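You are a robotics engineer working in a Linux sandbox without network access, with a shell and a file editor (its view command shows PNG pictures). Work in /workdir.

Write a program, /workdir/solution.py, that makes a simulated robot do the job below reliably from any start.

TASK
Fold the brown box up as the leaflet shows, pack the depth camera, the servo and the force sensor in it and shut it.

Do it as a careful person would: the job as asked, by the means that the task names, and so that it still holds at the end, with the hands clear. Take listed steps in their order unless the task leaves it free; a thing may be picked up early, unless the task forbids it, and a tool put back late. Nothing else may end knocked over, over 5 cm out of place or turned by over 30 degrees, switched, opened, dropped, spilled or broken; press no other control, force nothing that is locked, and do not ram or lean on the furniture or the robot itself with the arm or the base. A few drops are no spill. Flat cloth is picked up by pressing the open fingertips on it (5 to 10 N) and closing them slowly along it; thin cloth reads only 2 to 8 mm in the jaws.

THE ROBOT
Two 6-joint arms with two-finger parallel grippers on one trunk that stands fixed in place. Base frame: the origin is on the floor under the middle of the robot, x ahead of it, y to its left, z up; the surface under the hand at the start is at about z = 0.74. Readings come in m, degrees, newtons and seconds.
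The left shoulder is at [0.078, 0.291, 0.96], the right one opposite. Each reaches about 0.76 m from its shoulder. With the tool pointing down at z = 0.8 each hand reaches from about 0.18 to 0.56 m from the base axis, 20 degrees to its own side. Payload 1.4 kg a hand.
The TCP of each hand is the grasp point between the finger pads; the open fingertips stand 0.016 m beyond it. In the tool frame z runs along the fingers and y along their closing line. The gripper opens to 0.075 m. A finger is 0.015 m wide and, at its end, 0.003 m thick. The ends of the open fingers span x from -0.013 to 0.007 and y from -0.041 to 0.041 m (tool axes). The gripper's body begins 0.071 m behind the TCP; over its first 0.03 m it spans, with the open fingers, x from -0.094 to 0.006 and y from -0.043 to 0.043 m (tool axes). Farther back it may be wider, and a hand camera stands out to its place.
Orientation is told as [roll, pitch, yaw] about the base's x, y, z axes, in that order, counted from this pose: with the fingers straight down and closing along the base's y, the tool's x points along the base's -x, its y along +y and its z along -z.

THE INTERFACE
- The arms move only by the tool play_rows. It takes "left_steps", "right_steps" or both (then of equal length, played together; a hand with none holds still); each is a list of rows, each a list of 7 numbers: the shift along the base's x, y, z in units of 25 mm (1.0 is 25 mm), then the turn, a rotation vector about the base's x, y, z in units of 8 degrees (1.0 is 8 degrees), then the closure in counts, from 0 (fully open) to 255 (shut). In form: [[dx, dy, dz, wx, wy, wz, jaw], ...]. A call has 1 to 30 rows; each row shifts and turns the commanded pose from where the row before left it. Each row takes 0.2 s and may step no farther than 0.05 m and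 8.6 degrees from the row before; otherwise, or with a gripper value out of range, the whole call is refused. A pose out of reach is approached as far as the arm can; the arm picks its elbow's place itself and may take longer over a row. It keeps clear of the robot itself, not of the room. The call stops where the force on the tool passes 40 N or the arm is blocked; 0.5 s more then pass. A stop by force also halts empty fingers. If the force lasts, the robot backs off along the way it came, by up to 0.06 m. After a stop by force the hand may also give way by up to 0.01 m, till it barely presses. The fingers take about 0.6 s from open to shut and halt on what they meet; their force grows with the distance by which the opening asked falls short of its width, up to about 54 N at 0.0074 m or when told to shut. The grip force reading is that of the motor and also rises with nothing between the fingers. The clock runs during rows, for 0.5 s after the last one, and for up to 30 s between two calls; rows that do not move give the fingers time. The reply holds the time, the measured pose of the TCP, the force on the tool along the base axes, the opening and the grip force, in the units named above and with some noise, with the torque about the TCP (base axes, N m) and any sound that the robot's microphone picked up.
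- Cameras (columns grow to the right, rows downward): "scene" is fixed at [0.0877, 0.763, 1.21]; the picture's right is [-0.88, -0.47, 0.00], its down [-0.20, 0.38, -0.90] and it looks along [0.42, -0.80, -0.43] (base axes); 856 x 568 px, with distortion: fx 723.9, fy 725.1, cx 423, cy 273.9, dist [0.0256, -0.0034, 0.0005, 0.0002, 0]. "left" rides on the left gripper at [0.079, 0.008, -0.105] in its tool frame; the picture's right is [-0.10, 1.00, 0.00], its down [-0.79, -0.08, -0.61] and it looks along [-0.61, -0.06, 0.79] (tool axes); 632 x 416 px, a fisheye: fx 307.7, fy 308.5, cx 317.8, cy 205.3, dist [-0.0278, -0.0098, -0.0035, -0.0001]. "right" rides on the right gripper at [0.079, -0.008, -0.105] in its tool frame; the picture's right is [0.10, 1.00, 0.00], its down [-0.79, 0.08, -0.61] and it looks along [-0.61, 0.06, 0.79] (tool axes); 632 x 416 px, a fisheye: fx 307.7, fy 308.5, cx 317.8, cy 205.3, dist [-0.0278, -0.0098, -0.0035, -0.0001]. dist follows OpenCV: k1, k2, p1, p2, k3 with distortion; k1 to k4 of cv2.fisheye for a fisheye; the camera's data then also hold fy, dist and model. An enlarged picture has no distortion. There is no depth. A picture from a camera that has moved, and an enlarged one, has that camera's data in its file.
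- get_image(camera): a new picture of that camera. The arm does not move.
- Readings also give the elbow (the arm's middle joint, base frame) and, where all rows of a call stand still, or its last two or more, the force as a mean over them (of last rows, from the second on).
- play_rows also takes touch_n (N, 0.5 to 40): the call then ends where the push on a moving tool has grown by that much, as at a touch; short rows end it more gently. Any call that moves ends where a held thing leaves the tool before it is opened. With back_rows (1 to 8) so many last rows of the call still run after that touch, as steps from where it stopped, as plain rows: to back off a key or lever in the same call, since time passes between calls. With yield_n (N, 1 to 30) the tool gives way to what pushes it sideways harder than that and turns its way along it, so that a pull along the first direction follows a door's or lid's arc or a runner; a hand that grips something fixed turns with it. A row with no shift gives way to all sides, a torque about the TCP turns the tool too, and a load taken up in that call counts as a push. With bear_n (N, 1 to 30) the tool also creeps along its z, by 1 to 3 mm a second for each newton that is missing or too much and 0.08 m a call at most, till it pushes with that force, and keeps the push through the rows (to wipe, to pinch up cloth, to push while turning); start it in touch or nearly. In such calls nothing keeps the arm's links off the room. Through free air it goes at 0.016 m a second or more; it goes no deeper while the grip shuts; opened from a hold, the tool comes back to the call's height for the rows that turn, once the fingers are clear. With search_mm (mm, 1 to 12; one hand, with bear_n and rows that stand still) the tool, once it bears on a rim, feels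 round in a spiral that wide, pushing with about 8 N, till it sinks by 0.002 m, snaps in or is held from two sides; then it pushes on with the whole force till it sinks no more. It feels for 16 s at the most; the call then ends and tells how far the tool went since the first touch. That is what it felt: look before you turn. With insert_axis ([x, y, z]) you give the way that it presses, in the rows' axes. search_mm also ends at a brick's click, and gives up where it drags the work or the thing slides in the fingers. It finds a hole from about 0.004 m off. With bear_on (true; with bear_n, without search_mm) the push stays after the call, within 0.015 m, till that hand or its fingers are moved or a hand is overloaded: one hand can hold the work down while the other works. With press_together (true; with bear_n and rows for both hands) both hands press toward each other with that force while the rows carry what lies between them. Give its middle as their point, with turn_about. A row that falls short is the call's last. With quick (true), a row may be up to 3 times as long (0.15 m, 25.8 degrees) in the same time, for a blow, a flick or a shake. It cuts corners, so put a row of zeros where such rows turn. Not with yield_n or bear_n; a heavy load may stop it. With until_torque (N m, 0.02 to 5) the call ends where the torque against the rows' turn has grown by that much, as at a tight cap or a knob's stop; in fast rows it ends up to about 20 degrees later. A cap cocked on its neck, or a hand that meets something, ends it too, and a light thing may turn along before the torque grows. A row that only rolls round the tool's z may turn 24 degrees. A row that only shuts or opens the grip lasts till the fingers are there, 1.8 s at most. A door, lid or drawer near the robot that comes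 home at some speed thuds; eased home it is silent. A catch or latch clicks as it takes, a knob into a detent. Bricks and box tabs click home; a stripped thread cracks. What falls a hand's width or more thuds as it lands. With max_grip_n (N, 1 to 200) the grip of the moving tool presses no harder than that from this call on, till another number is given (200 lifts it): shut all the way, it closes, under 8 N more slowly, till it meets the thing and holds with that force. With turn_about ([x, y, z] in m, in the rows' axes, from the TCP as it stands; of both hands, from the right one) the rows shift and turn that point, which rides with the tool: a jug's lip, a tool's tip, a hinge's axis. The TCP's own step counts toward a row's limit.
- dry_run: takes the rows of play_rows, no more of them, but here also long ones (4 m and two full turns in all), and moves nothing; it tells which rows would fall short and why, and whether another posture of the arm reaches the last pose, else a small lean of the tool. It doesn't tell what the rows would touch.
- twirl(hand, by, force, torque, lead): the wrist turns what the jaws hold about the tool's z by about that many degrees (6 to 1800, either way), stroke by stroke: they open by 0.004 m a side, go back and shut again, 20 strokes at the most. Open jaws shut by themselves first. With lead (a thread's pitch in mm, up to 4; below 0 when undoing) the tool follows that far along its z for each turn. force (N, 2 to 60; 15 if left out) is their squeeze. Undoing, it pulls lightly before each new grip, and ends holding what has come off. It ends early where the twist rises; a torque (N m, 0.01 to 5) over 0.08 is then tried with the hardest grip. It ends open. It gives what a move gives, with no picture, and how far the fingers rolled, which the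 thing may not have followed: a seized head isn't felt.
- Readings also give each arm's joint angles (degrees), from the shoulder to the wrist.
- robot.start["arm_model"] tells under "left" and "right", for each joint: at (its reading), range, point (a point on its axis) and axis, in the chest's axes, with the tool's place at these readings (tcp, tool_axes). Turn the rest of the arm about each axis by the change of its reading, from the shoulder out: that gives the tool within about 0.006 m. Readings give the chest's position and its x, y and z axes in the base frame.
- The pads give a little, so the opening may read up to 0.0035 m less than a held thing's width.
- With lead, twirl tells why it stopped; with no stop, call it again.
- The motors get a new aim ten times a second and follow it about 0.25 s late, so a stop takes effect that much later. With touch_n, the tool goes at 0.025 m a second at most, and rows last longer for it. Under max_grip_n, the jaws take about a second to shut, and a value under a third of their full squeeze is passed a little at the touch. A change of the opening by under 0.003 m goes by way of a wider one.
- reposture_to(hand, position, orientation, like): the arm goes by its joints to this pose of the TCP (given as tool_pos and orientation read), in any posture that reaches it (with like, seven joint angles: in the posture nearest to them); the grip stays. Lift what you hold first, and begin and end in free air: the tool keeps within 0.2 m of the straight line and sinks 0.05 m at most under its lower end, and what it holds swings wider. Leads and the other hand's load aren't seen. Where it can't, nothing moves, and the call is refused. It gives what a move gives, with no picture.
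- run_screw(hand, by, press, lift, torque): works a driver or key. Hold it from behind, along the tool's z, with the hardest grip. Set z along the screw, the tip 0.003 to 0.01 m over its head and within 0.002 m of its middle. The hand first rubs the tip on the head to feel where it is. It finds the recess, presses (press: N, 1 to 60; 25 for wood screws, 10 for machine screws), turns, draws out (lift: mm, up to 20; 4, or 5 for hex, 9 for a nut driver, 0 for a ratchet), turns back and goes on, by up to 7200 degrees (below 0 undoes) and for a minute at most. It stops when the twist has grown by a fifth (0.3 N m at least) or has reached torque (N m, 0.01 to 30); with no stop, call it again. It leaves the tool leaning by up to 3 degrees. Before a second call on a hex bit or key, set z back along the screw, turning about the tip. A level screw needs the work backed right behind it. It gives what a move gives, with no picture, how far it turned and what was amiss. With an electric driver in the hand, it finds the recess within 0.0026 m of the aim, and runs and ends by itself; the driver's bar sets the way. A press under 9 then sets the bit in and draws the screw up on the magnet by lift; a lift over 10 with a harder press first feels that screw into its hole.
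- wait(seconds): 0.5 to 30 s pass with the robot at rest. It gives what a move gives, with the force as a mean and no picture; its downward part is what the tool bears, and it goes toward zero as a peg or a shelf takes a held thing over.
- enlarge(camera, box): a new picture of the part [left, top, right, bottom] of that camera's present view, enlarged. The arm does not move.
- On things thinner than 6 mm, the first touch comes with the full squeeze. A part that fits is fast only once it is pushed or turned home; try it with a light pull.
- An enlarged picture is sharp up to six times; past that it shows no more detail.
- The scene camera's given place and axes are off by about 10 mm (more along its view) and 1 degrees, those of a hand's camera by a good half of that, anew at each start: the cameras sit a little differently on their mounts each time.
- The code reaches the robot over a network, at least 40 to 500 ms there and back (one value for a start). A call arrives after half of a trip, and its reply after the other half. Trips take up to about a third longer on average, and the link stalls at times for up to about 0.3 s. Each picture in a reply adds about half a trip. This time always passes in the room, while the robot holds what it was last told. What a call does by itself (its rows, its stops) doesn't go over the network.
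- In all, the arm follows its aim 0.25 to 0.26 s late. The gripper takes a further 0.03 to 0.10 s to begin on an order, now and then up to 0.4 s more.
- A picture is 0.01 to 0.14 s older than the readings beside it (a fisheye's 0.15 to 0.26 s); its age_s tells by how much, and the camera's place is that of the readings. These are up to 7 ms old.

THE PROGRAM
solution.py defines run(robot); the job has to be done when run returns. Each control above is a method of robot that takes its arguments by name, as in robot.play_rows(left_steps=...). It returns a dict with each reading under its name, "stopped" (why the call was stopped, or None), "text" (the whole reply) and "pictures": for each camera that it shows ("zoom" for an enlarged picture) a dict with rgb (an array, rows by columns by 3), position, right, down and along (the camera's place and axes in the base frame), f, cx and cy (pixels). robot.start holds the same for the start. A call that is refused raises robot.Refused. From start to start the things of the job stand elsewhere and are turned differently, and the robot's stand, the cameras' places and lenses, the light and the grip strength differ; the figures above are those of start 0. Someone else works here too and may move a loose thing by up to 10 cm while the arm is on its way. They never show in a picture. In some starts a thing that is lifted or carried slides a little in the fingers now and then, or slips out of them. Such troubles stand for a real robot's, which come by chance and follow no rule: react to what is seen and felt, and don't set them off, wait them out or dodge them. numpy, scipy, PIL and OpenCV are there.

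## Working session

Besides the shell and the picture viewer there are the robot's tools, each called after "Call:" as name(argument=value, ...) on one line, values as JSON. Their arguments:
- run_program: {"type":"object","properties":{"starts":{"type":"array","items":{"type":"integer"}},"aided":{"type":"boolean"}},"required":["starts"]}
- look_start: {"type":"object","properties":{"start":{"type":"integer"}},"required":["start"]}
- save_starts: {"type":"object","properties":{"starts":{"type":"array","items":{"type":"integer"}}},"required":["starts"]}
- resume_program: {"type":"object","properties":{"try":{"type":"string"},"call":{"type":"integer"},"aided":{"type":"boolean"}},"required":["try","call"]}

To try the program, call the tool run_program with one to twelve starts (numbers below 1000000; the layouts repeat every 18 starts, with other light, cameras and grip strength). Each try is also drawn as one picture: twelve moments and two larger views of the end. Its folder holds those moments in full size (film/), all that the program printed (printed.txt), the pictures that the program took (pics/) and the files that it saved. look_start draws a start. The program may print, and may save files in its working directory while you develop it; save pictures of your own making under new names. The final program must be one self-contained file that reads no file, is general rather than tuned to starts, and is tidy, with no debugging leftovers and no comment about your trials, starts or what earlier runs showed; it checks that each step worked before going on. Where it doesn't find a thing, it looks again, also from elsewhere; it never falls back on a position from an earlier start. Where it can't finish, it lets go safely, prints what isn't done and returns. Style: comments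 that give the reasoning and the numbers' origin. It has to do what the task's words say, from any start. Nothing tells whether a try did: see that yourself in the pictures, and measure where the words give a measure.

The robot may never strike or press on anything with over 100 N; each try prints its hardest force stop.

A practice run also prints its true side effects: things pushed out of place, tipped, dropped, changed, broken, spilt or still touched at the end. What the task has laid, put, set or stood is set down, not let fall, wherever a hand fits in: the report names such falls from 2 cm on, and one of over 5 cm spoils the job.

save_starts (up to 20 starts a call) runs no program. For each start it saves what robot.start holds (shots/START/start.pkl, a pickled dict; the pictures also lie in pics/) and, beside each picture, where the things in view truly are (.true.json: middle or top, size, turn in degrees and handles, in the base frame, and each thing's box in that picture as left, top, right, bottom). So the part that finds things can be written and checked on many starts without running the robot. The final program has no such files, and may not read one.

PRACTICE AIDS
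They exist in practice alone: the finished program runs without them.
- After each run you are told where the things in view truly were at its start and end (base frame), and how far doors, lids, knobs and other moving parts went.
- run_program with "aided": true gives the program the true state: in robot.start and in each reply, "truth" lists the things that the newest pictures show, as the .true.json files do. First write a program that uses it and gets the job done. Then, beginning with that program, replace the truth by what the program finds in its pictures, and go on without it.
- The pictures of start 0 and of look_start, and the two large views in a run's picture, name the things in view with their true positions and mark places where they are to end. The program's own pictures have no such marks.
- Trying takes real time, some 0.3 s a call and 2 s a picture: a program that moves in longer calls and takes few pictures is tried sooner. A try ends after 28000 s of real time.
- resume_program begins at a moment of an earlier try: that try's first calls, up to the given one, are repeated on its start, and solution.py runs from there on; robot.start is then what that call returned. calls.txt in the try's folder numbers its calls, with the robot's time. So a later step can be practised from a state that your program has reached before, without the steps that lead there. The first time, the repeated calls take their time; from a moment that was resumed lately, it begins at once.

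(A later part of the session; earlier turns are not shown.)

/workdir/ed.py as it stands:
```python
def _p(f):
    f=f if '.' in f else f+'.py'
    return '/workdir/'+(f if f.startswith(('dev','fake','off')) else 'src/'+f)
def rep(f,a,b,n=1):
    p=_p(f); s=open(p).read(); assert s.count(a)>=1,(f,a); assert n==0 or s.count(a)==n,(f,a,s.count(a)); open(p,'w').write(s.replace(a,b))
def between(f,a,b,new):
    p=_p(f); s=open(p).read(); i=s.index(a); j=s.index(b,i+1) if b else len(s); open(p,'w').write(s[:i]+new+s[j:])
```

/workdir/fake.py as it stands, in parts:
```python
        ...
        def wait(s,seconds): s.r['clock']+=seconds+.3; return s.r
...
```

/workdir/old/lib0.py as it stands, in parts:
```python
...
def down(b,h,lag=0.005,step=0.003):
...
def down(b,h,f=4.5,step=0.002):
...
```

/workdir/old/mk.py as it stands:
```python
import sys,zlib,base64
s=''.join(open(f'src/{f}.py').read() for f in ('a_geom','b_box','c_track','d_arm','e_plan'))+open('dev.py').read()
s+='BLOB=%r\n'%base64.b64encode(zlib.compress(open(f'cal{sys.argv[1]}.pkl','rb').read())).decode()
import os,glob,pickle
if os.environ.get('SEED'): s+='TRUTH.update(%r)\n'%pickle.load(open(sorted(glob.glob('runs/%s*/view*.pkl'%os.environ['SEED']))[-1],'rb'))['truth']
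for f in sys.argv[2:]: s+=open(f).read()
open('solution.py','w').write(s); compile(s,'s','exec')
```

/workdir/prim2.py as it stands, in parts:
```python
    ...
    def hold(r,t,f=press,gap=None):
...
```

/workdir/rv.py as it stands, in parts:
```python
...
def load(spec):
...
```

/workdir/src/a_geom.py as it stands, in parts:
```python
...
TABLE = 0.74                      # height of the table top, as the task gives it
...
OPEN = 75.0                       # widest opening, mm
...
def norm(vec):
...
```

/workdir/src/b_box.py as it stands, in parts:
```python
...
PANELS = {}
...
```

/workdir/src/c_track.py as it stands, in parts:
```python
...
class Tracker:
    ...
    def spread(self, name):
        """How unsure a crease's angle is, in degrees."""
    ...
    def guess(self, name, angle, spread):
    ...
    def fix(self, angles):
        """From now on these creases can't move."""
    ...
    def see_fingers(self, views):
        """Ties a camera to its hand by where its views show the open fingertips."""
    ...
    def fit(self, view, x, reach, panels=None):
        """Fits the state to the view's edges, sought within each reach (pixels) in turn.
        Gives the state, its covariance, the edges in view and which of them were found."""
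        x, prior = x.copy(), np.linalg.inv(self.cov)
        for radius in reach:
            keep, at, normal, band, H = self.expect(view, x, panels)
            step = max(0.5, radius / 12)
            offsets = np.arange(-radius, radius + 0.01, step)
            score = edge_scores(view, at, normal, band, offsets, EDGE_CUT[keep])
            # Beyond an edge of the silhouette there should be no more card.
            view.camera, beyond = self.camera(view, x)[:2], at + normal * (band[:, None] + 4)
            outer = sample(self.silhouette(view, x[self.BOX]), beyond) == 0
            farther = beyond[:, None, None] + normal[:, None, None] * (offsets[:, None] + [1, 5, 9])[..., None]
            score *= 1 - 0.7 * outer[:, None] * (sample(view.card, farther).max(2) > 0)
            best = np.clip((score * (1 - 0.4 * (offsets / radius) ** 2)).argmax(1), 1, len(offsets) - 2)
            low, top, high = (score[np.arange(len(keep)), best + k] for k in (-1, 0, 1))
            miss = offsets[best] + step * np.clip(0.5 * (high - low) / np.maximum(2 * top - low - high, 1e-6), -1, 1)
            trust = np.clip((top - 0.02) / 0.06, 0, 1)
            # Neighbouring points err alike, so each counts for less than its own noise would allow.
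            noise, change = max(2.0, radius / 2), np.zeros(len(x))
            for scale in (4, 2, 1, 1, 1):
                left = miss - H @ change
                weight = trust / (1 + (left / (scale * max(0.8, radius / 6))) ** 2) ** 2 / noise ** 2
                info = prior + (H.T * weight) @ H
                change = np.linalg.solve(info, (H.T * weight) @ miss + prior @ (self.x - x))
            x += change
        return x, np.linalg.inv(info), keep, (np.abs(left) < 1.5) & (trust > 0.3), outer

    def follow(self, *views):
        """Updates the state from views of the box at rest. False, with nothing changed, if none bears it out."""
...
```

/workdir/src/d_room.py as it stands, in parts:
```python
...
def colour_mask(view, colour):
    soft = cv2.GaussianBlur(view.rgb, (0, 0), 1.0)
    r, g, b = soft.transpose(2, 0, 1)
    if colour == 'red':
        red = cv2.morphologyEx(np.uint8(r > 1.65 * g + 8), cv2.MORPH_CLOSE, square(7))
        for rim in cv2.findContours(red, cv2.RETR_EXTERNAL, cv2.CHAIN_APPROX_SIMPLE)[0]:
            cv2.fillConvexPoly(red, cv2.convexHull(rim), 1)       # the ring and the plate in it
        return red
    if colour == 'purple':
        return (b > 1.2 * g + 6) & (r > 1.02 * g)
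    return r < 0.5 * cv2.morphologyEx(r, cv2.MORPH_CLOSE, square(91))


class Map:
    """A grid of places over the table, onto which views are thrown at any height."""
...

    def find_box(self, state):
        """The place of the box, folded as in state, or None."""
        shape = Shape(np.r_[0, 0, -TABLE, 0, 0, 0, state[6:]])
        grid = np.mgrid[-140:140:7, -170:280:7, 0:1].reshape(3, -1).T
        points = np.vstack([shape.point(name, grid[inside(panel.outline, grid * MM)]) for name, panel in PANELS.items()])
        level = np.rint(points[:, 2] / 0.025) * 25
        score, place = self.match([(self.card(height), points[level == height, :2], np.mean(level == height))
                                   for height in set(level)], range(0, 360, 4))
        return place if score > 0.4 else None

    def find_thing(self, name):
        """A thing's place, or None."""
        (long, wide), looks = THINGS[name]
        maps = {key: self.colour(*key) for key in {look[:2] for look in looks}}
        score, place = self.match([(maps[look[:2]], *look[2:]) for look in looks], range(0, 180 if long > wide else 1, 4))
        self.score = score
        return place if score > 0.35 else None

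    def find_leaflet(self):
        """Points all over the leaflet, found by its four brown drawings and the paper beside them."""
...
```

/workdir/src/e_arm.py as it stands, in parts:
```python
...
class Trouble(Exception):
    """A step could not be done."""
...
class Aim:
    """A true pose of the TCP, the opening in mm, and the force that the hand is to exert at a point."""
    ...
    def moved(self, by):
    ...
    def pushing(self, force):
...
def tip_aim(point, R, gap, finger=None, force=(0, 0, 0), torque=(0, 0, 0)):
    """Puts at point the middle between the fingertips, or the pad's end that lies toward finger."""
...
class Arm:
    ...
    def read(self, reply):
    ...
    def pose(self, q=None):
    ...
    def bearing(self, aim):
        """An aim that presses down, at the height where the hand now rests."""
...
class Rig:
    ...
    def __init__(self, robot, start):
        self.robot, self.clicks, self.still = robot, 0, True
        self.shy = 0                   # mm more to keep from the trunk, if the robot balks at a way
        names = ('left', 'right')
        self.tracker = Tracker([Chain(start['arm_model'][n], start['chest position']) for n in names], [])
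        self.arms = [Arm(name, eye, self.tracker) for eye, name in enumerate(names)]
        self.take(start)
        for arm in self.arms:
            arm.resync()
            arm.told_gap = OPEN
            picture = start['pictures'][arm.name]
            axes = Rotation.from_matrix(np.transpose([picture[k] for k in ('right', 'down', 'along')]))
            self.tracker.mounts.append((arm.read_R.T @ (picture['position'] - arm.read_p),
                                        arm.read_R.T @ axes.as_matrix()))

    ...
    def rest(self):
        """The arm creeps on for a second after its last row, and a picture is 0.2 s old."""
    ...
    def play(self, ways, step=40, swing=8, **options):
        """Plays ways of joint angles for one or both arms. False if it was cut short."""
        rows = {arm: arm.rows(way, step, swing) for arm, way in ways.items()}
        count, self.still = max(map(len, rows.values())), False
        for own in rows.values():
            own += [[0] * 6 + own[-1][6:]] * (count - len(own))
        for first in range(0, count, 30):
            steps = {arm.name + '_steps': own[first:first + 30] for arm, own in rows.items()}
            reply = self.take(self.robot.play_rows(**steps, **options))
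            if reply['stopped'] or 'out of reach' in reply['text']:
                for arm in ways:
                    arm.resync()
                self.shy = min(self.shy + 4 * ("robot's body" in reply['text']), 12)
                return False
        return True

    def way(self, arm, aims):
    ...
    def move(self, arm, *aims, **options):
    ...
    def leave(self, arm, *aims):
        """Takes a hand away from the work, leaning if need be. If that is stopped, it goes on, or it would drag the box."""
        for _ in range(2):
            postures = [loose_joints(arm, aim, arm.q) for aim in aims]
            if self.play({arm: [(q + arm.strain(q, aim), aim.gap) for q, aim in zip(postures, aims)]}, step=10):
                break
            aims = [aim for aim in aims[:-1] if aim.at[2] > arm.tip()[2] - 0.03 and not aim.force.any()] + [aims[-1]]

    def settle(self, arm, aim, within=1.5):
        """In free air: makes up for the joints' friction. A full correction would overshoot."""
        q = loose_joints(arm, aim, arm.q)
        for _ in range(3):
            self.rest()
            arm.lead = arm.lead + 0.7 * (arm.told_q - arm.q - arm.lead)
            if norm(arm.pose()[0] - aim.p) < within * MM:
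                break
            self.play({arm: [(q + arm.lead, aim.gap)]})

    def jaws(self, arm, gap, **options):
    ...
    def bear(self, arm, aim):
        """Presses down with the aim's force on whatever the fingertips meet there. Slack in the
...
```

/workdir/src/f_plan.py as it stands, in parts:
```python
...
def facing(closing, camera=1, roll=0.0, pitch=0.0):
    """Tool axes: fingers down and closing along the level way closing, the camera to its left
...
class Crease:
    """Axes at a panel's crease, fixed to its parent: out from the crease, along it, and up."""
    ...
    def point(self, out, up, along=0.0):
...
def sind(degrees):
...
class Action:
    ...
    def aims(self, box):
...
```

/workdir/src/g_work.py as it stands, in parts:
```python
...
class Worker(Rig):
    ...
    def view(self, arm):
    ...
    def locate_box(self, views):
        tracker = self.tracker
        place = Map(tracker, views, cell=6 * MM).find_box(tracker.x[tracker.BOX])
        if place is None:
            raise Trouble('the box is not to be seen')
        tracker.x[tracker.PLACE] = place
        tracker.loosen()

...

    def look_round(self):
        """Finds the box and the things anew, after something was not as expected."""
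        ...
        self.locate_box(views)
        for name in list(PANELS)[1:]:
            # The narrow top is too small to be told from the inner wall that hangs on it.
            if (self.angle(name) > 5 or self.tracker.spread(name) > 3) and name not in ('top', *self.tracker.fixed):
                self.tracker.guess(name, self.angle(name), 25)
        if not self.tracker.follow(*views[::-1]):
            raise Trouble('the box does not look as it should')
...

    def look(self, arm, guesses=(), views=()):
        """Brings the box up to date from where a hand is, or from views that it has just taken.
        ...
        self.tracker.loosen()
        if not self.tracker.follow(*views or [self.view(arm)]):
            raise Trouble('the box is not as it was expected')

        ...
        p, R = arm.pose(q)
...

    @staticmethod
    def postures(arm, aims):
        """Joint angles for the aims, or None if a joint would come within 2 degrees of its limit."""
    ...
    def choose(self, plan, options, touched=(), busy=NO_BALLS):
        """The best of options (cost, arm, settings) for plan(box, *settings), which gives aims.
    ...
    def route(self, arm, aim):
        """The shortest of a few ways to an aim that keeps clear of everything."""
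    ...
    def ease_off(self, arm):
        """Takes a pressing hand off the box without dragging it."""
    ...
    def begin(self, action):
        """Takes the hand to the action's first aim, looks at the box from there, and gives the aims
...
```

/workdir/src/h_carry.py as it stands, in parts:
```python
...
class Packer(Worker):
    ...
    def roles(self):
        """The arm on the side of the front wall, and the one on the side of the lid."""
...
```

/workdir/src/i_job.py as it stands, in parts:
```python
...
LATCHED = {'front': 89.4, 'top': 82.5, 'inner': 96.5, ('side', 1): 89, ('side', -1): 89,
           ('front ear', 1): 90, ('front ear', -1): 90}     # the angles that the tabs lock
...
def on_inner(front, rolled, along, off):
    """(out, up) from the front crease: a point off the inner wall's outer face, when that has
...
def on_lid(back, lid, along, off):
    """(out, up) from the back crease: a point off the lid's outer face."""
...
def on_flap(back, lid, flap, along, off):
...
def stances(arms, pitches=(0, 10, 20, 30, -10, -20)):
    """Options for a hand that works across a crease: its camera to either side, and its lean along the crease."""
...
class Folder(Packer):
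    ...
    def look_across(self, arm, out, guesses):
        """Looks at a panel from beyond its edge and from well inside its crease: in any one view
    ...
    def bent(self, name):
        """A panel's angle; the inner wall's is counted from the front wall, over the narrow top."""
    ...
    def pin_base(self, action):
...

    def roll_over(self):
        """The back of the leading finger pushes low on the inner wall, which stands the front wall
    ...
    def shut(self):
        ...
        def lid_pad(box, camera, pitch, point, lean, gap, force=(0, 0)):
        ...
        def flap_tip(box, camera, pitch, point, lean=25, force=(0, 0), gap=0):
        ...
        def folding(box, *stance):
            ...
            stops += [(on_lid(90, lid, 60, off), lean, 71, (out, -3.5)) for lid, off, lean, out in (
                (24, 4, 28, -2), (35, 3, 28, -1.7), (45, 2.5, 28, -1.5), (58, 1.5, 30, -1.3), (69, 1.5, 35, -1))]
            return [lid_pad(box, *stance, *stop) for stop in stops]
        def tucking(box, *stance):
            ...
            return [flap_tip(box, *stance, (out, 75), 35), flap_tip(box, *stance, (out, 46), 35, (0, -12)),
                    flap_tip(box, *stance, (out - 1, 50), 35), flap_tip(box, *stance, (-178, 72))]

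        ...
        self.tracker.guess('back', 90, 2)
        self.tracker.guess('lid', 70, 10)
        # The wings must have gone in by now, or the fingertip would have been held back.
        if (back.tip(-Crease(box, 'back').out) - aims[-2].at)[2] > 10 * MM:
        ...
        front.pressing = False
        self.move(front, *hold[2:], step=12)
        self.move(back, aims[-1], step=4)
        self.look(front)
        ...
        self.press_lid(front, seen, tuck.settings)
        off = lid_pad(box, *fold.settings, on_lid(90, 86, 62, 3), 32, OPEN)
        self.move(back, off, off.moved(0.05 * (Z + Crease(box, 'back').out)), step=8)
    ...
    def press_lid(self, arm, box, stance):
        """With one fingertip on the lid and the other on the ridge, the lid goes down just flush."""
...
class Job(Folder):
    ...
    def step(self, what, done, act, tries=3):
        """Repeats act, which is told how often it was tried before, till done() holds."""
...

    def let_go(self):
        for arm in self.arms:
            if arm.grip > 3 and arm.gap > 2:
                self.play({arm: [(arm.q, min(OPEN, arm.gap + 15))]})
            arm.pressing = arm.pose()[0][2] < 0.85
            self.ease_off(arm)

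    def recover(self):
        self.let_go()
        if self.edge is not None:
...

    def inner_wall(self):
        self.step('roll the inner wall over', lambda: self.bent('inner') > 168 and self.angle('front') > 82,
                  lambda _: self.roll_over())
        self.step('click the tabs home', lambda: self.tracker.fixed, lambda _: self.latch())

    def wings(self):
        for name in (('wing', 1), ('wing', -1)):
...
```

```bash
cd /workdir && cat lg; for s in 28 25; do grep -n "ROLL_OVER\|LATCH\|STAGE wings" runs/065_start$s/log.txt | head -5; done; awk '/ROLL_OVER/{f=1} f{print} /STAGE wings/{exit}' runs/065_start28/log.txt | cut -c1-150 | head -62
```

```text
#!/bin/bash
# lg RUN [lines] [width]   (V=1 shows play lines; FROM=clock)
for f in /workdir/runs/$1*/log.txt; do echo "== $f" | sed 's/.*runs.//'; awk -v a=${FROM:-0} -v b=${TO:-99999} '$1>=a && $1<=b' $f | if [ -n "$V" ]; then cat; else grep -v '   \.'; fi | cut -c1-${3:-170} | head -${2:-45}; done
554:1141 ROLL_OVER
588:1221 LATCH
606:1270 LATCH
627:1325 LATCH
666:1176 ROLL_OVER
703:1251 LATCH
718:1275 STAGE wings 1275.5
1141 ROLL_OVER
1141   use roll_over left [1 0] [0 24.1 48.3] 0s
1147    . travel l [169 -355 223] [2 2 2] g 74.9 0 
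1148   use hold_down right [[base 0 32] -90 25] [7.3 32.2 7.4] 1s
1151    . ease_off r [3 140 27] [1 1 -3] g 0 42 
1153    . travel r [5 37 49] [5 4 -2] g 0 43 
1154   look 78 R 151/179 [426 72 180] [3 -4 -1]  fr=38/34! to=50/46! in=7/15!
1156    . settle r [2 33 52] [-2 -1 -2] g 0 42 
1159    . settle r [-0 32 53] [3 2 -1] g 0 42 
1162    . bear r [0 31 6] [-0 1 3] g 0 43 
1163    . bear r [-2 31 3] [-1 -0 3] g 0 43 
1164    . bear r [-2 29 2] [-0 -1 7] g 0 42 
1166    . bear r [2 34 -4] [2 1 14] g 0 42 
1167    . bear r [2 35 -5] [-3 -3 24] g 0 41 
1171    . travel l [-0 -156 89] [-5 -1 1] g 57.3 0 
1172   look 79 L 178/183 [427 74 181] [3 -4 -0]  fr=36/34 to=50/46! in=8/15!
1174    . settle l [-0 -152 88] [3 -0 1] g 57.3 0 
1178    . roll_over l [-1 -149 39] [1 0 2] g 57.3 0 
1187    . roll_over l [2 -69 42] [-6 2 5] g 37.7 0 fr=75 fe+=102 fe-=92
1191    . roll_over l [1 -54 40] [-6 3 4] g 34.3 0 fr=89 s+=87 fe+=105 s-=87 fe-=106
1192    . roll_over l [0 -53 37] [-5 2 4] g 32 1 fr=91 to=75 in=33 s+=89 fe+=99 s-=90 fe-=102
1195    . roll_over l [1 -56 22] [-5 0 4] g 32 1 fr=89 to=97 in=39 fe+=91 fe-=91
1198    . roll_over l [2 -56 12] [-3 2 8] g 27.2 2 in=54
1200    . roll_over l [2 -67 12] [7 -9 10] g 11 49 to=69 in=109 s+=88 s-=88
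1202    . roll_over l [2 -66 12] [-6 1 7] g 9.6 41 
1206    . roll_over l [1 -68 10] [-0 -0 4] g 23.7 1 
1209    . roll_over l [1 -67 10] [4 -2 4] g 8.7 47 
1210    . roll_over l [4 -68 8] [1 -0 -1] g 34.2 0 
1212    . roll_over l [-1 -65 96] [1 1 -3] g 34.2 0 
1212   use look_across left [30 -25] [1.3 23.6 20.6] 0s
1214    . travel l [-1 -97 94] [0 -1 -1] g 74.7 0 
1216   use look_across left [0 50] [5.4 27.5 14.3] 0s
1219    . travel l [1 -67 95] [4 -2 -0] g 74.7 0 
1221   look 81 L 172/174,97/97 [428 74 182] [3 -6 -0]  fr=89/90 to=78/70! in=101/108! s+=89/88 fe+=97/90! s-=89/88 fe-=97/90!
1221 LATCH
1221   use latch left [1 0] [0 22.4 90.8] 0s
1227    . ease_off r [3 33 23] [0 -0 -3] g 0 42 fr=52 to=53 in=63 s+=85 fe+=88 s-=85 fe-=88
1231    . travel r [188 486 223] [2 -1 1] g 0 42 
1235    . travel l [-3 -67 79] [-6 1 -0] g 0.1 42 
1236   look 82 L 63/192 FAIL [425 99 181] [-0 19 -1]  fr=89/52! to=78/53! in=101/63! s+=89/85! fe+=97/88! s-=89/85! fe-=97/88!
1236 TROUBLE latch Trouble('the box is not as it was expected') [alone begin look]
1236 RECOVER
1239    . ease_off l [-6 -69 103] [1 0 -3] g 0.1 42 
1243    . travel l [162 -352 225] [2 1 1] g 0.1 42 
1246    . tour l [102 -172 261] [-2 0 -1] g 74.9 0 r [117 309 265] [-4 -1 -3] g 74.8 0 
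1253    . tour l [80 -198 244] [-2 -0 1] g 74.9 0 r [102 340 245] [5 1 3] g 74.8 0 
1260    . tour l [24 -167 245] [-4 2 -2] g 74.9 0 r [37 312 246] [-5 -2 -2] g 74.8 0 
1268    . tour l [23 -107 224] [-4 2 -2] g 74.9 0 r [33 166 223] [5 3 2] g 74.8 0 
1270   look 83 L 148/150,218/226,233/240,235/241,81/81,54/54,281/290,265/275 [427 74 181] [2 -6 -1]  fr=53/52 to=78/53! in=43/63! s+=86/85 fe+=99/88! 
1270   thing 90 depth camera 0.93 [412 -328 100] [-4 -7 1]
1270   thing 90 servo 0.75 [628 324 116] [5 -6 3]
1270   thing 90 force sensor 0.45 [452 320 0] [8 -5 -25]
1270 LATCH
1270   use latch left [1 0] [3 25 83.3] 0s
1297    . travel r [189 487 225] [3 -2 1] g 74.8 0 
1302    . travel l [0 -98 73] [-0 -0 1] g 0 38 
1303   look 91 L 163/170 [427 76 182] [2 -4 -0]  to=78/53! in=44/63! fe+=99/88! fe-=97/88!
1305    . settle l [2 -95 70] [3 -2 0] g 0 38 
1308    . settle l [-0 -95 70] [-2 1 -1] g 0 38 
1310    . settle l [-2 -94 71] [-2 1 -2] g 0 38 
1311    . bear l [0 -95 44] [1 -0 2] g 0 38 
1312    . bear l [-0 -95 41] [-1 -1 2] g 0 38 fr=47
```

```bash
cd /workdir && for s in 25 30 32 33; do echo == $s; awk '/ROLL_OVER/{f=1} f{print} /STAGE wings/{exit}' runs/065_start$s/log.txt | grep -v "travel\|settle" | cut -c1-130 | tail -22 | grep -v "use\|look"; done
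```

```text
== 25
1231    . roll_over l [1 -58 12] [-1 2 7] g 26.6 2 in=54
1233    . roll_over l [1 -68 12] [4 -9 10] g 10.5 54 to=69 in=109 s+=88 s-=89 fe-=90
1235    . roll_over l [1 -69 12] [-6 2 5] g 8.8 44 to=76 in=104
1239    . roll_over l [1 -69 10] [-0 -0 3] g 9.5 4 to=78 in=101
1241    . roll_over l [1 -69 10] [-5 1 3] g 8.7 55 
1243    . roll_over l [3 -70 9] [5 -3 -2] g 34.7 0 in=100
1244    . roll_over l [-2 -68 97] [1 -0 -3] g 34.7 0 
1251 LATCH
1256    . ease_off r [3 35 23] [1 0 -3] g 0.2 42 
1270    . bear l [3 -68 50] [-1 1 2] g 0 42 
1271    . bear l [2 -67 48] [1 1 6] g 0 42 
1272 TEXT None [heard: click, click]
1272    . bear l [2 -68 46] [-3 2 12] g 0 42 
1273    . bear l [2 -68 46] [3 -0 17] g 0 43 
1274    . ease_off l [-2 -71 72] [-0 -1 -2] g 0 43 
1275 STAGE wings 1275.5
== 30
1149    . roll_over l [2 -55 22] [-2 1 8] g 31.4 2 to=99 in=36 fe+=93 fe-=93
1151    . roll_over l [3 -55 8] [2 -0 6] g 27.4 2 in=55
1153    . roll_over l [2 -67 9] [7 -7 10] g 10.4 50 to=70 in=109 s+=88 fe+=90 s-=88 fe-=90
1154    . roll_over l [3 -66 8] [-5 3 5] g 8.6 41 to=77 in=104
1158    . roll_over l [3 -66 7] [-5 2 2] g 9.4 6 
1161    . roll_over l [3 -66 7] [-2 1 2] g 8.6 53 
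1162    . roll_over l [2 -62 4] [-5 2 1] g 35.7 0 in=100
1164    . roll_over l [3 -63 91] [1 -1 -2] g 35.7 0 
1172 LATCH
1177    . ease_off r [3 32 20] [1 -0 -3] g 0.1 42 
1191    . bear l [0 -69 48] [-1 -1 3] g 0.2 41 
1192    . bear l [-1 -68 47] [-1 0 7] g 0.2 41 
1193 TEXT None [heard: click, click]
1193    . bear l [-1 -69 46] [3 -2 15] g 0.2 40 
1194    . ease_off l [1 -65 64] [0 -0 -2] g 0.2 41 
1195 STAGE wings 1195.8
== 32
1428    . roll_over l [-0 -71 9] [6 -9 6] g 9.7 58 to=70 in=110 s+=88 s-=88
1429    . roll_over l [1 -69 8] [-7 3 3] g 8.3 54 to=75 in=105
1433    . roll_over l [-0 -69 8] [-3 2 1] g 9.3 5 
1436    . roll_over l [-0 -69 8] [1 0 2] g 8.6 57 
1437    . roll_over l [-1 -68 8] [-4 2 2] g 35.3 0 in=101
1439    . roll_over l [-4 -69 93] [0 -1 -2] g 35.3 0 
1446 LATCH
1450    . ease_off r [2 34 23] [1 1 -2] g 0 11 
1465    . bear l [-1 -65 51] [1 1 2] g 0 45 
1466    . bear l [-1 -65 48] [0 -0 4] g 0 44 
1466 TEXT None [heard: click, click]
1466    . bear l [-1 -65 47] [1 -1 11] g 0 45 to=81 in=98
1467    . bear l [-2 -65 47] [-3 2 10] g 0 44 
1468    . bear l [-1 -65 47] [0 1 13] g 0 45 
1469    . ease_off l [-5 -64 73] [0 -0 -3] g 0 45 
1470 STAGE wings 1470.7
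== 33
1348    . roll_over l [0 -70 8] [6 -10 3] g 9.5 58 to=70 in=110
1349    . roll_over l [2 -68 8] [-6 2 -1] g 8.3 58 to=74 in=106
1353    . roll_over l [-0 -68 8] [-2 1 2] g 9.5 4 to=76 in=104
1356    . roll_over l [-0 -68 8] [5 -1 3] g 8.8 56 
1357    . roll_over l [0 -68 7] [-4 2 1] g 34.6 0 in=102
1359    . roll_over l [-0 -67 93] [1 1 -2] g 34.6 0 
1366 LATCH
1370    . ease_off r [1 35 25] [-0 0 -3] g 0 44 
1382    . bear l [3 -68 51] [-0 1 2] g 0.1 45 
1383    . bear l [2 -67 47] [0 0 3] g 0.1 44 
1384 TEXT None [heard: click, click]
1384    . bear l [2 -68 46] [-0 0 8] g 0.1 44 to=81 in=98
1384    . bear l [2 -68 46] [-4 3 12] g 0.1 45 
1385    . bear l [2 -67 46] [1 -1 16] g 0.1 44 
1386    . ease_off l [0 -65 72] [1 -0 -3] g 0.1 45 
1388 STAGE wings 1388
```

```bash
cd /workdir && for s in 33 25 32; do echo == $s; awk '/SHUT/{f++} f==1{print}' runs/065_start$s/log.txt | grep -v "travel\|settle\|tour\|thing\|bear" | cut -c1-165 | head -26; done
```

```text
== 33
1962 SHUT
1962   use shut right [-1 0] [3 23.5 21.1] 0s
1962   use shut left [1 0] [0 33.8 40.3] 0s
1966   look 146 L 194/206 [406 71 181] [3 -4 -1] 
1983    . shut r [3 157 59] [0 -0 1] g 0.1 33 
1995    . shut r [5 51 59] [-0 -1 5] g 71 0 ba=91 li=57 be-=90
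1997    . shut l [-1 -103 74] [2 0 -2] g 0.1 13 
1998    . shut r [4 44 43] [-0 -0 4] g 71 0 li=73
1999   look 147 L 125/140 [406 72 182] [3 -3 -0]  li=73/73
2001    . both l [2 -80 76] [0 -0 -2] g 0.1 13 r [4 45 42] [-1 -0 4] g 71.1 1 
2002    . both l [-1 -72 71] [-0 0 1] g 0.1 12 r [4 45 42] [0 0 3] g 71 0 
2003    . both l [0 -61 65] [0 4 3] g 0.1 12 r [5 41 44] [-4 -3 0] g 71.1 1 ba=86 li=79 fl=70
2005    . both l [1 -58 65] [2 10 9] g 0.1 12 r [5 40 44] [4 -2 2] g 71.1 1 fl=74
2006    . both l [2 -57 62] [-1 15 23] g 0.1 13 r [5 41 43] [-2 -6 5] g 71.3 2 
2007    . both l [3 -79 45] [1 0 1] g 0.1 12 r [5 42 34] [0 -1 4] g 71.2 1 li=85 fl=54
2009    . both l [1 -91 54] [2 -1 -3] g 0.1 12 r [5 41 32] [-4 -4 7] g 71.3 2 li=87 fl=44
2014    . press_lid l [-4 -50 72] [-4 2 -1] g 14 0 
2023    . shut r [2 88 77] [6 4 -3] g 75.1 0 
2024    . ease_off l [-2 -53 77] [1 0 -2] g 14 1 li=80 fl=22
2025    . shut l [-8 -48 121] [0 1 -2] g 74.8 0 ba=79 li=61 fl=24
2026   look 148 L 62/135 FAIL [403 69 181] [1 -5 -1]  ba=88/79! li=64/62 fl=87/24!
2026 TROUBLE shut Trouble('the box is not as it was expected') [look]
2026 RECOVER
2028    . ease_off r [7 87 99] [2 -0 -3] g 75.1 0 
2059   look 149 L 46/60,33/144,71/170,32/171,0/0,2/20,73/216,125/189 [408 46 2] [6 -28 180]  ba=77/52! li=49/55! fl=12/25! be+=87/88 w+=75/92! be-=91/88? w-=91/89
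== 25
2028 SHUT
2028   use shut right [-1 0] [0 22.6 17.4] 0s
2028   use shut left [1 0] [3 34.1 38.8] 0s
2041   look 148 L 229/239 [405 76 183] [0 2 1] 
2059    . shut r [1 156 67] [-1 0 3] g 0 32 
2070    . shut r [-1 57 61] [-4 -3 4] g 71.2 0 li=53 be+=90
2072    . shut l [-1 -103 73] [1 -1 -3] g 0.3 32 
2073    . shut r [-2 50 46] [-0 -0 5] g 71.2 0 li=68
2074   look 149 L 113/139 [404 77 183] [-1 3 1]  li=67/68
2076    . both l [0 -74 84] [1 0 -2] g 0.3 32 r [-2 50 45] [3 2 3] g 71.3 1 li=69
2078    . both l [0 -66 82] [-5 1 0] g 0.3 32 r [-3 48 46] [-6 -4 3] g 71 0 
2079    . both l [1 -60 79] [-4 4 2] g 0.3 31 r [-3 44 47] [5 -1 1] g 71 0 fl=78
2080    . both l [1 -54 78] [-2 3 2] g 0.3 32 r [-2 42 49] [-2 -3 0] g 71 0 ba=86 li=73 fl=88
2082    . both l [2 -54 64] [1 4 2] g 0.3 31 r [-1 40 41] [-5 -7 6] g 71.4 1 li=79 fl=96
2083    . both l [-2 -77 60] [5 -0 -2] g 0.3 32 r [-2 42 35] [-0 -0 5] g 71.4 1 li=84 fl=92
2085    . both l [-2 -88 73] [1 -1 -2] g 0.3 32 r [-3 42 31] [-0 0 4] g 71.4 1 li=88
2090    . press_lid l [-4 -48 74] [-5 1 0] g 13.9 0 
2100    . shut r [-4 93 81] [5 2 -2] g 74.9 0 
2101    . ease_off l [-1 -57 73] [0 -0 -2] g 13.9 0 
2102    . shut l [-5 -53 118] [2 -1 -2] g 74.7 0 
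2104   look 150 L 114/118 [405 77 183] [-1 4 1]  li=90/93
2104 STAGE end 2104.1
2106    . ease_off r [-8 88 110] [1 0 -3] g 74.9 0 
2115 DONE
== 32
2057 SHUT
2057   use shut right [-1 0] [3 22.8 21] 0s
2057   use shut left [1 0] [0 37.5 41.3] 0s
2061   look 151 L 219/234 [395 75 186] [-1 3 1] 
2076    . shut r [2 158 63] [0 -0 2] g 0 31 
2087    . shut r [2 55 61] [-1 -0 4] g 71 0 ba=91 li=53 be+=90
2089    . shut l [-1 -104 74] [-0 -0 -3] g 0.1 30 
2091    . shut r [0 48 47] [0 0 3] g 71 0 li=68
2092   look 152 L 114/144 [394 74 186] [-2 2 1]  li=68/69 be+=87/90! be-=85/90!
2094    . both l [3 -77 83] [1 1 -2] g 0.1 29 r [-1 47 46] [-3 -1 3] g 71 1 
2095    . both l [1 -69 81] [-4 1 1] g 0.1 30 r [-0 45 46] [-6 -3 2] g 70.6 0 
2097    . both l [1 -60 78] [-2 1 2] g 0.1 30 r [1 42 47] [4 -1 1] g 70.6 0 ba=88 li=72 fl=74
2098    . both l [1 -53 76] [-6 4 3] g 0.1 30 r [1 41 48] [-3 -4 0] g 70.9 1 ba=85 li=75 fl=90
2099    . both l [1 -56 61] [1 3 4] g 0.1 30 r [2 40 42] [-4 -6 3] g 70.9 1 li=79 fl=96
2101    . both l [-0 -79 57] [-0 0 -1] g 0.1 30 r [1 40 36] [-4 -2 7] g 71.1 2 li=83 fl=92
2102    . both l [-0 -92 70] [-0 0 -3] g 0.1 29 r [1 40 31] [-1 -0 5] g 70.8 2 li=87
2107    . press_lid l [-3 -49 75] [-4 1 1] g 13.9 0 
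2118    . shut r [-1 89 81] [4 2 -2] g 74.8 0 
2119    . ease_off l [-2 -55 69] [1 -1 -2] g 13.9 0 
2120    . shut l [-7 -53 116] [0 -1 -2] g 75 0 
2121   look 153 L 115/119 [395 76 186] [-1 4 1]  li=90/92 be-=85/89!
2121 STAGE end 2121.9
2123    . ease_off r [1 92 110] [0 0 -2] g 74.8 0 
2133 DONE
```

```bash
cd /workdir && sed -n 1,75p src/b_box.py
```

```text
# ---------------------------------------------------------------- the blank
# Measured in mm on pictures of the flat blank. u runs across the box, v from its front
# wall to its lid, and the origin is on the table under the middle of the base.
CARD = 3.0


def mirrored(half):
    return half + [(-u, v) for u, v in reversed(half)]


def blank_panels():
    """name: (parent, a point of the crease, the way out from the crease, outline)."""
    panels = {
        'base': (None, (0, 0), (0, 1), mirrored([(91.6, -69.1), (91.6, 69.1)])),
        'front': ('base', (0, -69.1), (0, -1), mirrored([(92.6, -114.1), (92.6, -69.1)])),
        'top': ('front', (0, -114.1), (0, -1), mirrored([(88.6, -120.8), (88.6, -114.1)])),
        'inner': ('top', (0, -120.8), (0, -1), mirrored(
            [(33, -163.6), (34.5, -166.7), (65.5, -166.7), (67, -163.6), (85.5, -163.6), (88.6, -120.8)])),
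        'back': ('base', (0, 69.1), (0, 1), mirrored([(91.3, 69.1), (91.3, 114.1)])),
        'lid': ('back', (0, 114.1), (0, 1), mirrored([(87.0, 114.1), (87.0, 242.1)])),
        'flap': ('lid', (0, 242.1), (0, 1), mirrored([(82, 242.1), (70.5, 278.8)])),
    }
    paired = {
        'side': ('base', (91.6, 0), (1, 0), [(91.6, -66.5), (136.6, -66.5), (136.6, 66.5), (91.6, 66.5)]),
        'front ear': ('side', (114.5, -65.7), (0, -1),
                      [(94.5, -124.3), (124.4, -124.3), (134.4, -104.4), (134.4, -65.7), (94.5, -65.7)]),
        'back ear': ('side', (114.5, 65.7), (0, 1),
                     [(94.5, 65.7), (134.4, 65.7), (134.4, 98.4), (124.4, 118.3), (94.5, 118.3)]),
        'wing': ('lid', (87.0, 190), (1, 0),
                 [(87.0, 121), (94, 122.5), (101.8, 127.3), (109.4, 135.6), (117, 147.7),
                  (123.8, 161.6), (123.8, 221.3), (87.0, 235.5)]),
    }
    for name, (parent, at, out, outline) in paired.items():
        for s in (1, -1):
            panels[name, s] = ((parent, s) if parent in paired else parent, (s * at[0], at[1]),
                               (s * out[0], out[1]), [(s * u, v) for u, v in outline[::s]])
    return panels


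class Panel:
    """A stiff piece of the blank, in m and in the flat blank's axes."""

    def __init__(self, index, parent, at, out, outline):
        self.index, self.parent = index, parent
        self.at = np.array([*at, CARD / 2]) * MM
        self.out = np.array([*out, 0.0])
        self.axis = cross(self.out, Z)             # folding turns about this axis
        self.outline = np.array(outline) * MM       # anticlockwise
        self.length = ((self.outline - self.at[:2]) @ self.out[:2]).max() / MM
        self.line = [index] + (parent.line if parent else [])


PANELS = {}
for _name, (_parent, *_rest) in blank_panels().items():
    PANELS[_name] = Panel(len(PANELS), PANELS.get(_parent), *_rest)
SLOT = [(32, -64.9), (32, -60), (68.5, -60), (68.5, -64.9)]


def blank_edges(step=4 * MM):
    """Points along all cuts and creases: place, way out of the panel, panel, and whether it is a cut."""
    rows = []
    loops = [(panel, panel.outline) for panel in PANELS.values()]
    loops += [(PANELS['base'], np.array([(s * u, v) for u, v in SLOT[::s]]) * MM) for s in (1, -1)]
    for panel, loop in loops:
        for a, b in zip(loop, np.roll(loop, -1, 0)):
            count, out = int(norm(b - a) / step), unit([b[1] - a[1], a[0] - b[0]])
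            for k in range(count if count > 1 else 0):
                at = a + (b - a) * (k + 0.5) / count
                beside = [other for other in PANELS.values() if inside(other.outline, at + 0.3 * MM * out)]
                if not any(other.parent is panel for other in beside):
                    rows.append([*at, CARD / 2 * MM, *out, 0, panel.index, panel.parent not in beside])
    rows = np.array(rows)
    return rows[:, :3], rows[:, 3:6], rows[:, 6].astype(int), rows[:, 7] > 0
```

```bash
cd /workdir && cat runs/06[4-7]*/log.txt | grep TEXT | sed 's/^ *[0-9]* //; s/[0-9.]\+/N/g' | cut -c1-230 | sort | uniq -c | sort -rn | head -20; grep -h "force sensor" runs/065_start24/log.txt | head -5; cat t12.py
```

```text
     34 TEXT stopped in row N (left hand): the force on the tool passed its limit at N N (the readings are from after the stop); the commanded pose is now the measured one []
     15 TEXT stopped in row N (right hand): the force on the tool passed its limit at N N (the readings are from after the stop); the commanded pose is now the measured one []
      8 TEXT stopped in row N (left hand): the held thing left the tool; the commanded pose is now the measured one []
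      4 TEXT stopped in row N (left hand): the force on the tool changed by as much as was asked; the commanded pose now lies on the row's line, as far along as the tool got []
      4 TEXT None [heard: click, click]
      3 TEXT stopped in row N (right hand): the held thing left the tool; the commanded pose is now the measured one []
      2 TEXT None [right hand out of reach, approached as far as the arm can: row N (row N: joint N at its end (N is at the shoulder); short by N m and N degrees)]
      1 TEXT None [left hand out of reach, approached as far as the arm can: row N (row N: the arm would meet the robot's body; short by N m and N degrees)]
      1 TEXT None [left hand out of reach, approached as far as the arm can: row N (row N: joint N at its end (N is at the shoulder); short by N m and N degrees)]
  48   thing 16 force sensor 0.34 None 
  93   thing 24 force sensor 0.35 None 
 130   thing 32 force sensor 0.33 None 
 130 EXC find the force sensor Trouble('it did not work') [run:2174 lay_out:2031 step:2001]
from rv import *
import sys
T,vs,tr=load(sys.argv[1]); name=sys.argv[2]; c=np.array(tr[name]['centre']); ims=[]
for e in (0,1):
    if e not in T.unhidden:
        x,c0=T.x.copy(),T.cov.copy(); T.see_fingers([v for v in vs if v.eye==e]); T.x,T.cov=x,c0
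for v in vs:
    p,A=T.camera(v)[:2]; px=v.lens.pixels(((c-p)@A)[None])[0]
    if 0<px[0]<632 and 0<px[1]<416:
        m=np.float32(colour_mask(v,THINGS[name][1][0][0]))
        im=cv2.getRectSubPix(np.uint8(np.clip(v.rgb,0,255)),(90,90),tuple(px)); mm=cv2.getRectSubPix(np.uint8(m*155+T.unhidden[v.eye]*100),(90,90),tuple(px))
        ims.append(cv2.resize(np.vstack([im,np.dstack([mm]*3)]),None,fx=2,fy=2))
cv2.imwrite('v/b.jpg',np.hstack(ims)[...,::-1])
```

```bash
cd /workdir && python3 - <<'E'
from ed import *
# G
rep('d_room',"np.uint8(r > 1.65 * g + 8)","np.uint8((r - 2 * g + b > 0.15 * r + 4) & (r > 1.1 * b))")
rep('d_room',"return place if score > 0.35 else None\n\n    def find_leaflet","return place if score > (0.2 if long == wide else 0.35) else None\n\n    def find_leaflet")
# F
rep('c_track',"(np.abs(left) < 1.5) & (trust > 0.3)","(np.abs(left) < 1.5 + 0.3 * band) & (trust > 0.3)")
rep('d_room','''    def find_box(self, state):
        """The place of the box, folded as in state, or None."""''','''    def find_box(self, state, turned):
        """The place of the box, folded as in state and turned from there by so many degrees at most, or None."""''')
rep('d_room',"for height in set(level)], range(0, 360, 4))","for height in set(level)], np.degrees(state[5]) + np.arange(-turned, turned, 4))")
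rep('g_work',"find_box(tracker.x[tracker.BOX])","find_box(tracker.x[tracker.BOX], 180 if self.edge is None else 60)")
between('g_work','''        for name in list(PANELS)[1:]:
            # The narrow top is too''','''        if not self.tracker.follow(*views[::-1]):''','''        self.doubt(25)
''')
rep('g_work','''    def look_round(self):''','''    def doubt(self, spread):
        """The creases that have been worked on may be off by so many degrees."""
        for name in list(PANELS)[1:]:
            # The narrow top is too small to be told from the inner wall that hangs on it.
            if (self.angle(name) > 5 or self.tracker.spread(name) > 3) and name not in ('top', *self.tracker.fixed):
                self.tracker.guess(name, self.angle(name), max(spread, self.tracker.spread(name)))

    def look_round(self):''')
rep('g_work','''        if not self.tracker.follow(*views or [self.view(arm)]):
            raise Trouble('the box is not as it was expected')''','''        views = views or [self.view(arm)]
        if not self.tracker.follow(*views):
            self.doubt(9)
            if not self.tracker.follow(*views):
                raise Trouble('the box is not as it was expected')''')
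# H
rep('e_arm','''        self.shy = 0                   # mm''','''        self.struck = False            # whether the last rows were stopped by a force
        self.shy = 0                   # mm''')
rep('e_arm','''            if reply['stopped'] or 'out of reach' in reply['text']:
''','''            self.struck = 'force' in (reply['stopped'] or '')
            if reply['stopped'] or 'out of reach' in reply['text']:
''')
rep('g_work','''        for _ in range(2):
            if not self.play({arm: self.route(arm, aim)}):
                break
            # Rows are steps from the robot's command, which can't be read. In free air it is where the hand is.
            self.rest()
            if norm(''','''        for _ in range(3):
            through = self.play({arm: self.route(arm, aim)})
            if self.struck:
                break
            # Rows are steps from the robot's command, which can't be read. In free air it is where the hand is.
            self.rest()
            if through and norm(''')
between('i_job','''    def let_go(self):''','''    def recover(self):''','''    def let_go(self):
        """Opens the hands that are down at the work, and takes them straight up."""
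        for arm in self.arms:
            here = Aim(*arm.pose(), min(OPEN, arm.gap + 25) if arm.gap > 2 else arm.told_gap)
            if here.p[2] < TABLE + 0.09:
                self.leave(arm, here, here.moved(Z * 0.03), here.moved(Z * 0.08))
            arm.pressing, arm.spots = False, None

''')
# B
between('i_job','''    def roll_over(self):''','''    @staticmethod
    def ridge''','''    def rolled(self):
        return self.bent('inner') > 168 and self.angle('front') > 82

    def roll_over(self):
        """The back of the leading finger pushes low on the inner wall, which stands the front wall
        up, till the other finger can hold that from outside. Then it rolls the inner wall over the
        ears and down. A hard, rolling pinch just over the base draws the tabs into their slots."""
        arm = self.roles()[0]

        def plan(box, camera, pitch):
            crease, low = Crease(box, 'front'), 5.5 + 6 * sind(abs(pitch))

            def pad(finger, at, lean, gap, out=0, down=0):
                return tip_aim(crease.point(*at), facing(crease.out, camera, lean, pitch), gap, finger * crease.out,
                               out * crease.out - down * Z)

            behind = on_inner(crease.angle, self.bent('inner'), 14, 16)
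            # This way was worked out on a model of the three creases, to allow for errors of 4 mm.
            stops = [((-20, 90), 0, 34), ((-20, 58), 0, 34), ((-20, 20), 0, 32)] if self.rolled() else [
                ((behind[0] + 3, 100), 43, 41), (behind, 43, 41), ((29, 60), 43, 41, -1.5, 0), ((2, 56), 49, 45, -2.5, 1),
                ((-12, 58), 46, 40, -4, 1), ((-22, 64), 51, 37, -4, 0), ((-24, 53), 31, 41, -3.5, 3),
                ((-26, 44), 19, 33, -0.5, 5), ((-29, 38), 11, 31, 1, 5), ((-27, 20), 0, 32, 2, 3)]
            return [*[pad(-1, *stop) for stop in stops], pad(1, (2.5, low), 0, 27, 0, 2),
                    pad(1, (1.5, low), 7, 0), pad(1, (1.5, low), -2, 0), pad(1, (3, low), 4, 15)]

        action = self.choose(plan, stances([arm]), list(PANELS))
        self.pin_base(action)
        _, behind, *rolling, pinch, draw, loosen = self.begin(action)
        self.move(arm, behind, step=10, max_grip_n=200)
        self.settle(arm, behind, 2)
        self.clicks = 0
        for aim in rolling:
            # The robot may take the wall that slips past its fingers for a lost load, and stop.
            if not self.move(arm, aim, step=2, swing=3) and not self.struck:
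                self.move(arm, aim, step=2, swing=3)
            if self.struck or arm.force[2] > 20:
                break
        else:
            for aim in (pinch, draw, loosen, pinch, draw):
                self.move(arm, aim, swing=1.5)
            self.wait(2)
        # Two walls and the ear between them are under 10 mm thick.
        tight = 6 < arm.gap < 11
        here = Aim(*arm.pose(), arm.gap + 26)
        self.leave(arm, here, here.moved(Z * 0.04), here.moved(Z * 0.09))
        guesses = [('front', 80, 25), ('top', 75 if tight else 50, 4), ('inner', 90, 35)]
        guesses += [(name, min(self.angle(name) + 4, 89), 3) for name in list(LATCHED)[3:]]
        self.look_across(arm, Crease(self.box, 'front').out, guesses)
        if self.rolled():
            self.latch()

    def latch(self):
        """A press on the rolled wall's ridge clicks its tabs home."""
        arm = self.roles()[0]

        def plan(box, camera, pitch):
            crease = Crease(box, 'front')
            aim = tip_aim(self.ridge(box), facing(crease.out, camera, 0, pitch), 0)
            return [aim.moved(Z * 0.03), aim.pushing(-28 * Z)]

        action = self.choose(plan, stances([arm]), list(PANELS))
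        self.pin_base(action)
        press = self.begin(action)[1]
        if not self.rolled():
            return
        arm.pressing = True
        self.bear(arm, press.pushing(-14 * Z))
        for force in (22, 28, 28):
            if self.clicks < 2:
                self.move(arm, arm.bearing(press.pushing(-force * Z)))
        self.ease_off(arm)
        if self.clicks:
            self.tracker.fix(LATCHED)
        self.look(arm)

''')
between('i_job','''    def inner_wall(self):''','''    def wings(self):''','''    def inner_wall(self):
        self.step('roll the inner wall over till its tabs click', lambda: self.tracker.fixed, lambda _: self.roll_over(), 5)

''')
# E
rep('i_job',"(58, 1.5, 30, -1.3), (69, 1.5, 35, -1))]","(58, 1.5, 30, -1.3), (64, 1.5, 33, -1))]")
rep('i_job',"flap_tip(box, *stance, (-178, 72))]","flap_tip(box, *stance, (-178, 72)),\n                    flap_tip(box, *stance, (-178, 90))]")
between('i_job','''        self.move(front, *hold[2:], step=12)
''','''        off = lid_pad(box, *fold.settings, on_lid(90, 86, 62, 3), 32, OPEN)''','''        self.move(front, *hold[2:-1], step=12)

        def both(to, flap, off, push, step=4):
            ahead = flap_tip(seen, *tuck.settings, on_flap(90, min(to, 75), flap, 25, off), force=(push, 0))
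            behind = lid_pad(box, *fold.settings, on_lid(90, 64 + to - lid, 60, 1.5), 35, 71, (-1 - 0.7 * push, push / 3 - 4))
            self.play({front: self.way(front, [ahead]), back: self.way(back, [behind])}, step=step)

        # The flap's end passes over the ridge only while the lid is less than 70 degrees down.
        for passing in (67, 64, 61):
            self.move(front, hold[-1], step=12)
            self.move(back, aims[-1], step=4)
            self.look(front, [('lid', 64, 8), ('flap', 55, 12)])
            seen, lid, flap = self.box, self.angle('back') + self.angle('lid') - 90, self.angle('flap')
            both(passing, flap, 12, 0, step=6)
            for angle, push in ((flap + 5, 2), (84, 5), (96, 6.5)):
                both(passing, angle, 5, push)
            both(78, 92, 5, 6)
            both(82, 92, 24, 0, step=8)
            self.tracker.guess('lid', 83, 4)
            self.tracker.guess('flap', 85, 20)
            self.tracker.follow(self.view(front))
            if self.angle('flap') > 72:
                break
        both(86, 70, 28, 0, step=8)
        self.wait(3)
        self.press_lid(front, seen, tuck.settings)
''')
rep('i_job',"        self.tracker.guess('lid', 70, 10)\n","")
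E
python3 mk.py && python3 t12.py 065_start24:24 "force sensor"; cat rv.py | head -40
```

```text
# rv.py RUN_startN:view ... : redo follow offline, draw to v/a.jpg
from off import *
def load(spec):
    d,n=spec.split(':'); D=pickle.load(open(f'runs/{d}/view{int(n):03d}.pkl','rb'))
    S=pickle.load(open(sorted(glob.glob(f'runs/{d}/state_*.pkl'))[-1],'rb')); J=Job(None,S['start']); T=J.tracker; T.x,T.cov=D['x'].copy(),D['cov'].copy()
    T.unhidden={e:np.float32(m if m.shape[1]>200 else np.unpackbits(m,axis=1)) for e,m in S['unhidden'].items()}; load.args=D.get('more',[])+[D['args']]
    return T,[View(*a) for a in D.get('more',[])+[D['args']]],D['truth']
def errs(T,x,tr):
    S=Shape(x[T.BOX]); b=tr['brown box']
    return np.r_[(x[T.PLACE][:2]-b['centre'][:2])*1e3,(np.degrees(x[T.PLACE][2])-b['yaw']+180)%360-180].round(),['%s=%.0f/%.0f%s'%(n,S.angle[PANELS[n].index],tr[k]['now'],'?'*tr[k]['old']) for k,n in NAMES.items() if k in tr and abs(S.angle[PANELS[n].index]-tr[k]['now'])>2.5]
if __name__=='__main__':
    ims=[]
    for spec in sys.argv[1:]:
        T,vs,tr=load(spec); ok=T.follow(*vs); print(spec,ok,*errs(T,vs[-1].last[0],tr))
        for v in vs[-2:]:
            x,keep,found,outer=v.last; ims.append(draw(T,v,x,found,keep,spec+' %d/%d'%(found[outer].sum(),outer.sum())))
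    sheet(ims,min(2,len(ims)))Traceback (most recent call last):
  File "/workdir/t12.py", line 3, in <module>
    T,vs,tr=load(sys.argv[1]); name=sys.argv[2]; c=np.array(tr[name]['centre']); ims=[]
            ~~~~^^^^^^^^^^^^^
  File "/workdir/rv.py", line 4, in load
    d,n=spec.split(':'); D=pickle.load(open(f'runs/{d}/view{int(n):03d}.pkl','rb'))
                                       ~~~~^^^^^^^^^^^^^^^^^^^^^^^^^^^^^^^^^^^^^^^
FileNotFoundError: [Errno 2] No such file or directory: 'runs/065_start24/view024.pkl'
```

```bash
cd /workdir && ls runs/065_start24/ | tr '\n' ' '; cat > t15.py <<'E'
# find_thing on all saved survey views + single close views
from rv import *
for d in sorted(glob.glob('runs/'+sys.argv[1])):
    d=d[5:]; vs=[]
    try:
        for n in range(1,17):
            T,v,tr=load(f'{d}:{n}'); vs+=v
    except FileNotFoundError: continue
    for e in (0,1):
        if e not in T.unhidden:
            x,c0=T.x.copy(),T.cov.copy(); T.see_fingers([v for v in vs if v.eye==e]); T.x,T.cov=x,c0
    out=[]
    for use in (vs,vs[:8]):
        M=Map(T,use); p=M.find_thing('force sensor'); out.append('%.2f %s'%(M.score,None if p is None else ((p[:2]-tr['force sensor']['centre'][:2])*1e3).round()))
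        M.allowed=norm(M.places[...,:2]-tr['force sensor']['centre'][:2])>0.05; M.find_thing('force sensor'); out.append('(2nd %.2f)'%M.score)
    print(d,*out)
E
python3 t15.py '06[57]_start*'
```

```text
calls.txt film film.png log.txt pics printed.txt solution.py state_0.pkl view001.pkl view002.pkl view003.pkl view004.pkl view005.pkl view006.pkl view007.pkl view008.pkl view009.pkl view010.pkl view011.pkl view012.pkl view013.pkl view014.pkl view015.pkl view016.pkl view017.pkl view025.pkl 065_start24 0.70 [ 0. -1.] (2nd 0.00) 0.69 [ 0. -1.] (2nd 0.00)
065_start25 0.88 [-2.  3.] (2nd 0.00) 0.87 [-2.  3.] (2nd 0.00)
065_start26 0.84 [-3.  1.] (2nd 0.00) 0.89 [-3.  1.] (2nd 0.00)
065_start27 0.77 [-7.  7.] (2nd 0.03) 0.85 [-7.  7.] (2nd 0.03)
065_start28 0.85 [-3. -6.] (2nd 0.00) 0.90 [-3. -2.] (2nd 0.00)
065_start29 0.90 [-6.  3.] (2nd 0.00) 0.89 [-2.  3.] (2nd 0.00)
065_start30 0.87 [-11.   3.] (2nd 0.04) 0.88 [-7.  3.] (2nd 0.03)
065_start31 0.87 [0. 0.] (2nd 0.00) 0.81 [0. 0.] (2nd 0.00)
065_start32 0.86 [-2. -2.] (2nd 0.00) 0.87 [-2. -2.] (2nd 0.00)
065_start33 0.93 [-1. -2.] (2nd 0.00) 0.90 [-1. -2.] (2nd 0.00)
065_start34 0.84 [ 1. -4.] (2nd 0.00) 0.92 [ 5. -4.] (2nd 0.00)
065_start35 0.89 [-2. -1.] (2nd 0.00) 0.89 [-2. -1.] (2nd 0.00)
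067_start25 0.88 [-2.  3.] (2nd 0.00) 0.87 [-2. -1.] (2nd 0.00)
067_start26 0.85 [-3.  1.] (2nd 0.00) 0.89 [-3.  1.] (2nd 0.00)
067_start27 0.74 [-7.  7.] (2nd 0.03) 0.82 [-7.  7.] (2nd 0.03)
067_start28 0.85 [-3. -6.] (2nd 0.00) 0.89 [-3. -2.] (2nd 0.00)
067_start29 0.90 [-6.  3.] (2nd 0.00) 0.89 [-2.  3.] (2nd 0.00)
067_start31 0.88 [0. 0.] (2nd 0.00) 0.82 [0. 0.] (2nd 0.00)
067_start33 0.93 [-1. -2.] (2nd 0.00) 0.90 [-1. -2.] (2nd 0.00)
067_start34 0.84 [ 1. -4.] (2nd 0.00) 0.91 [ 5. -4.] (2nd 0.00)
```

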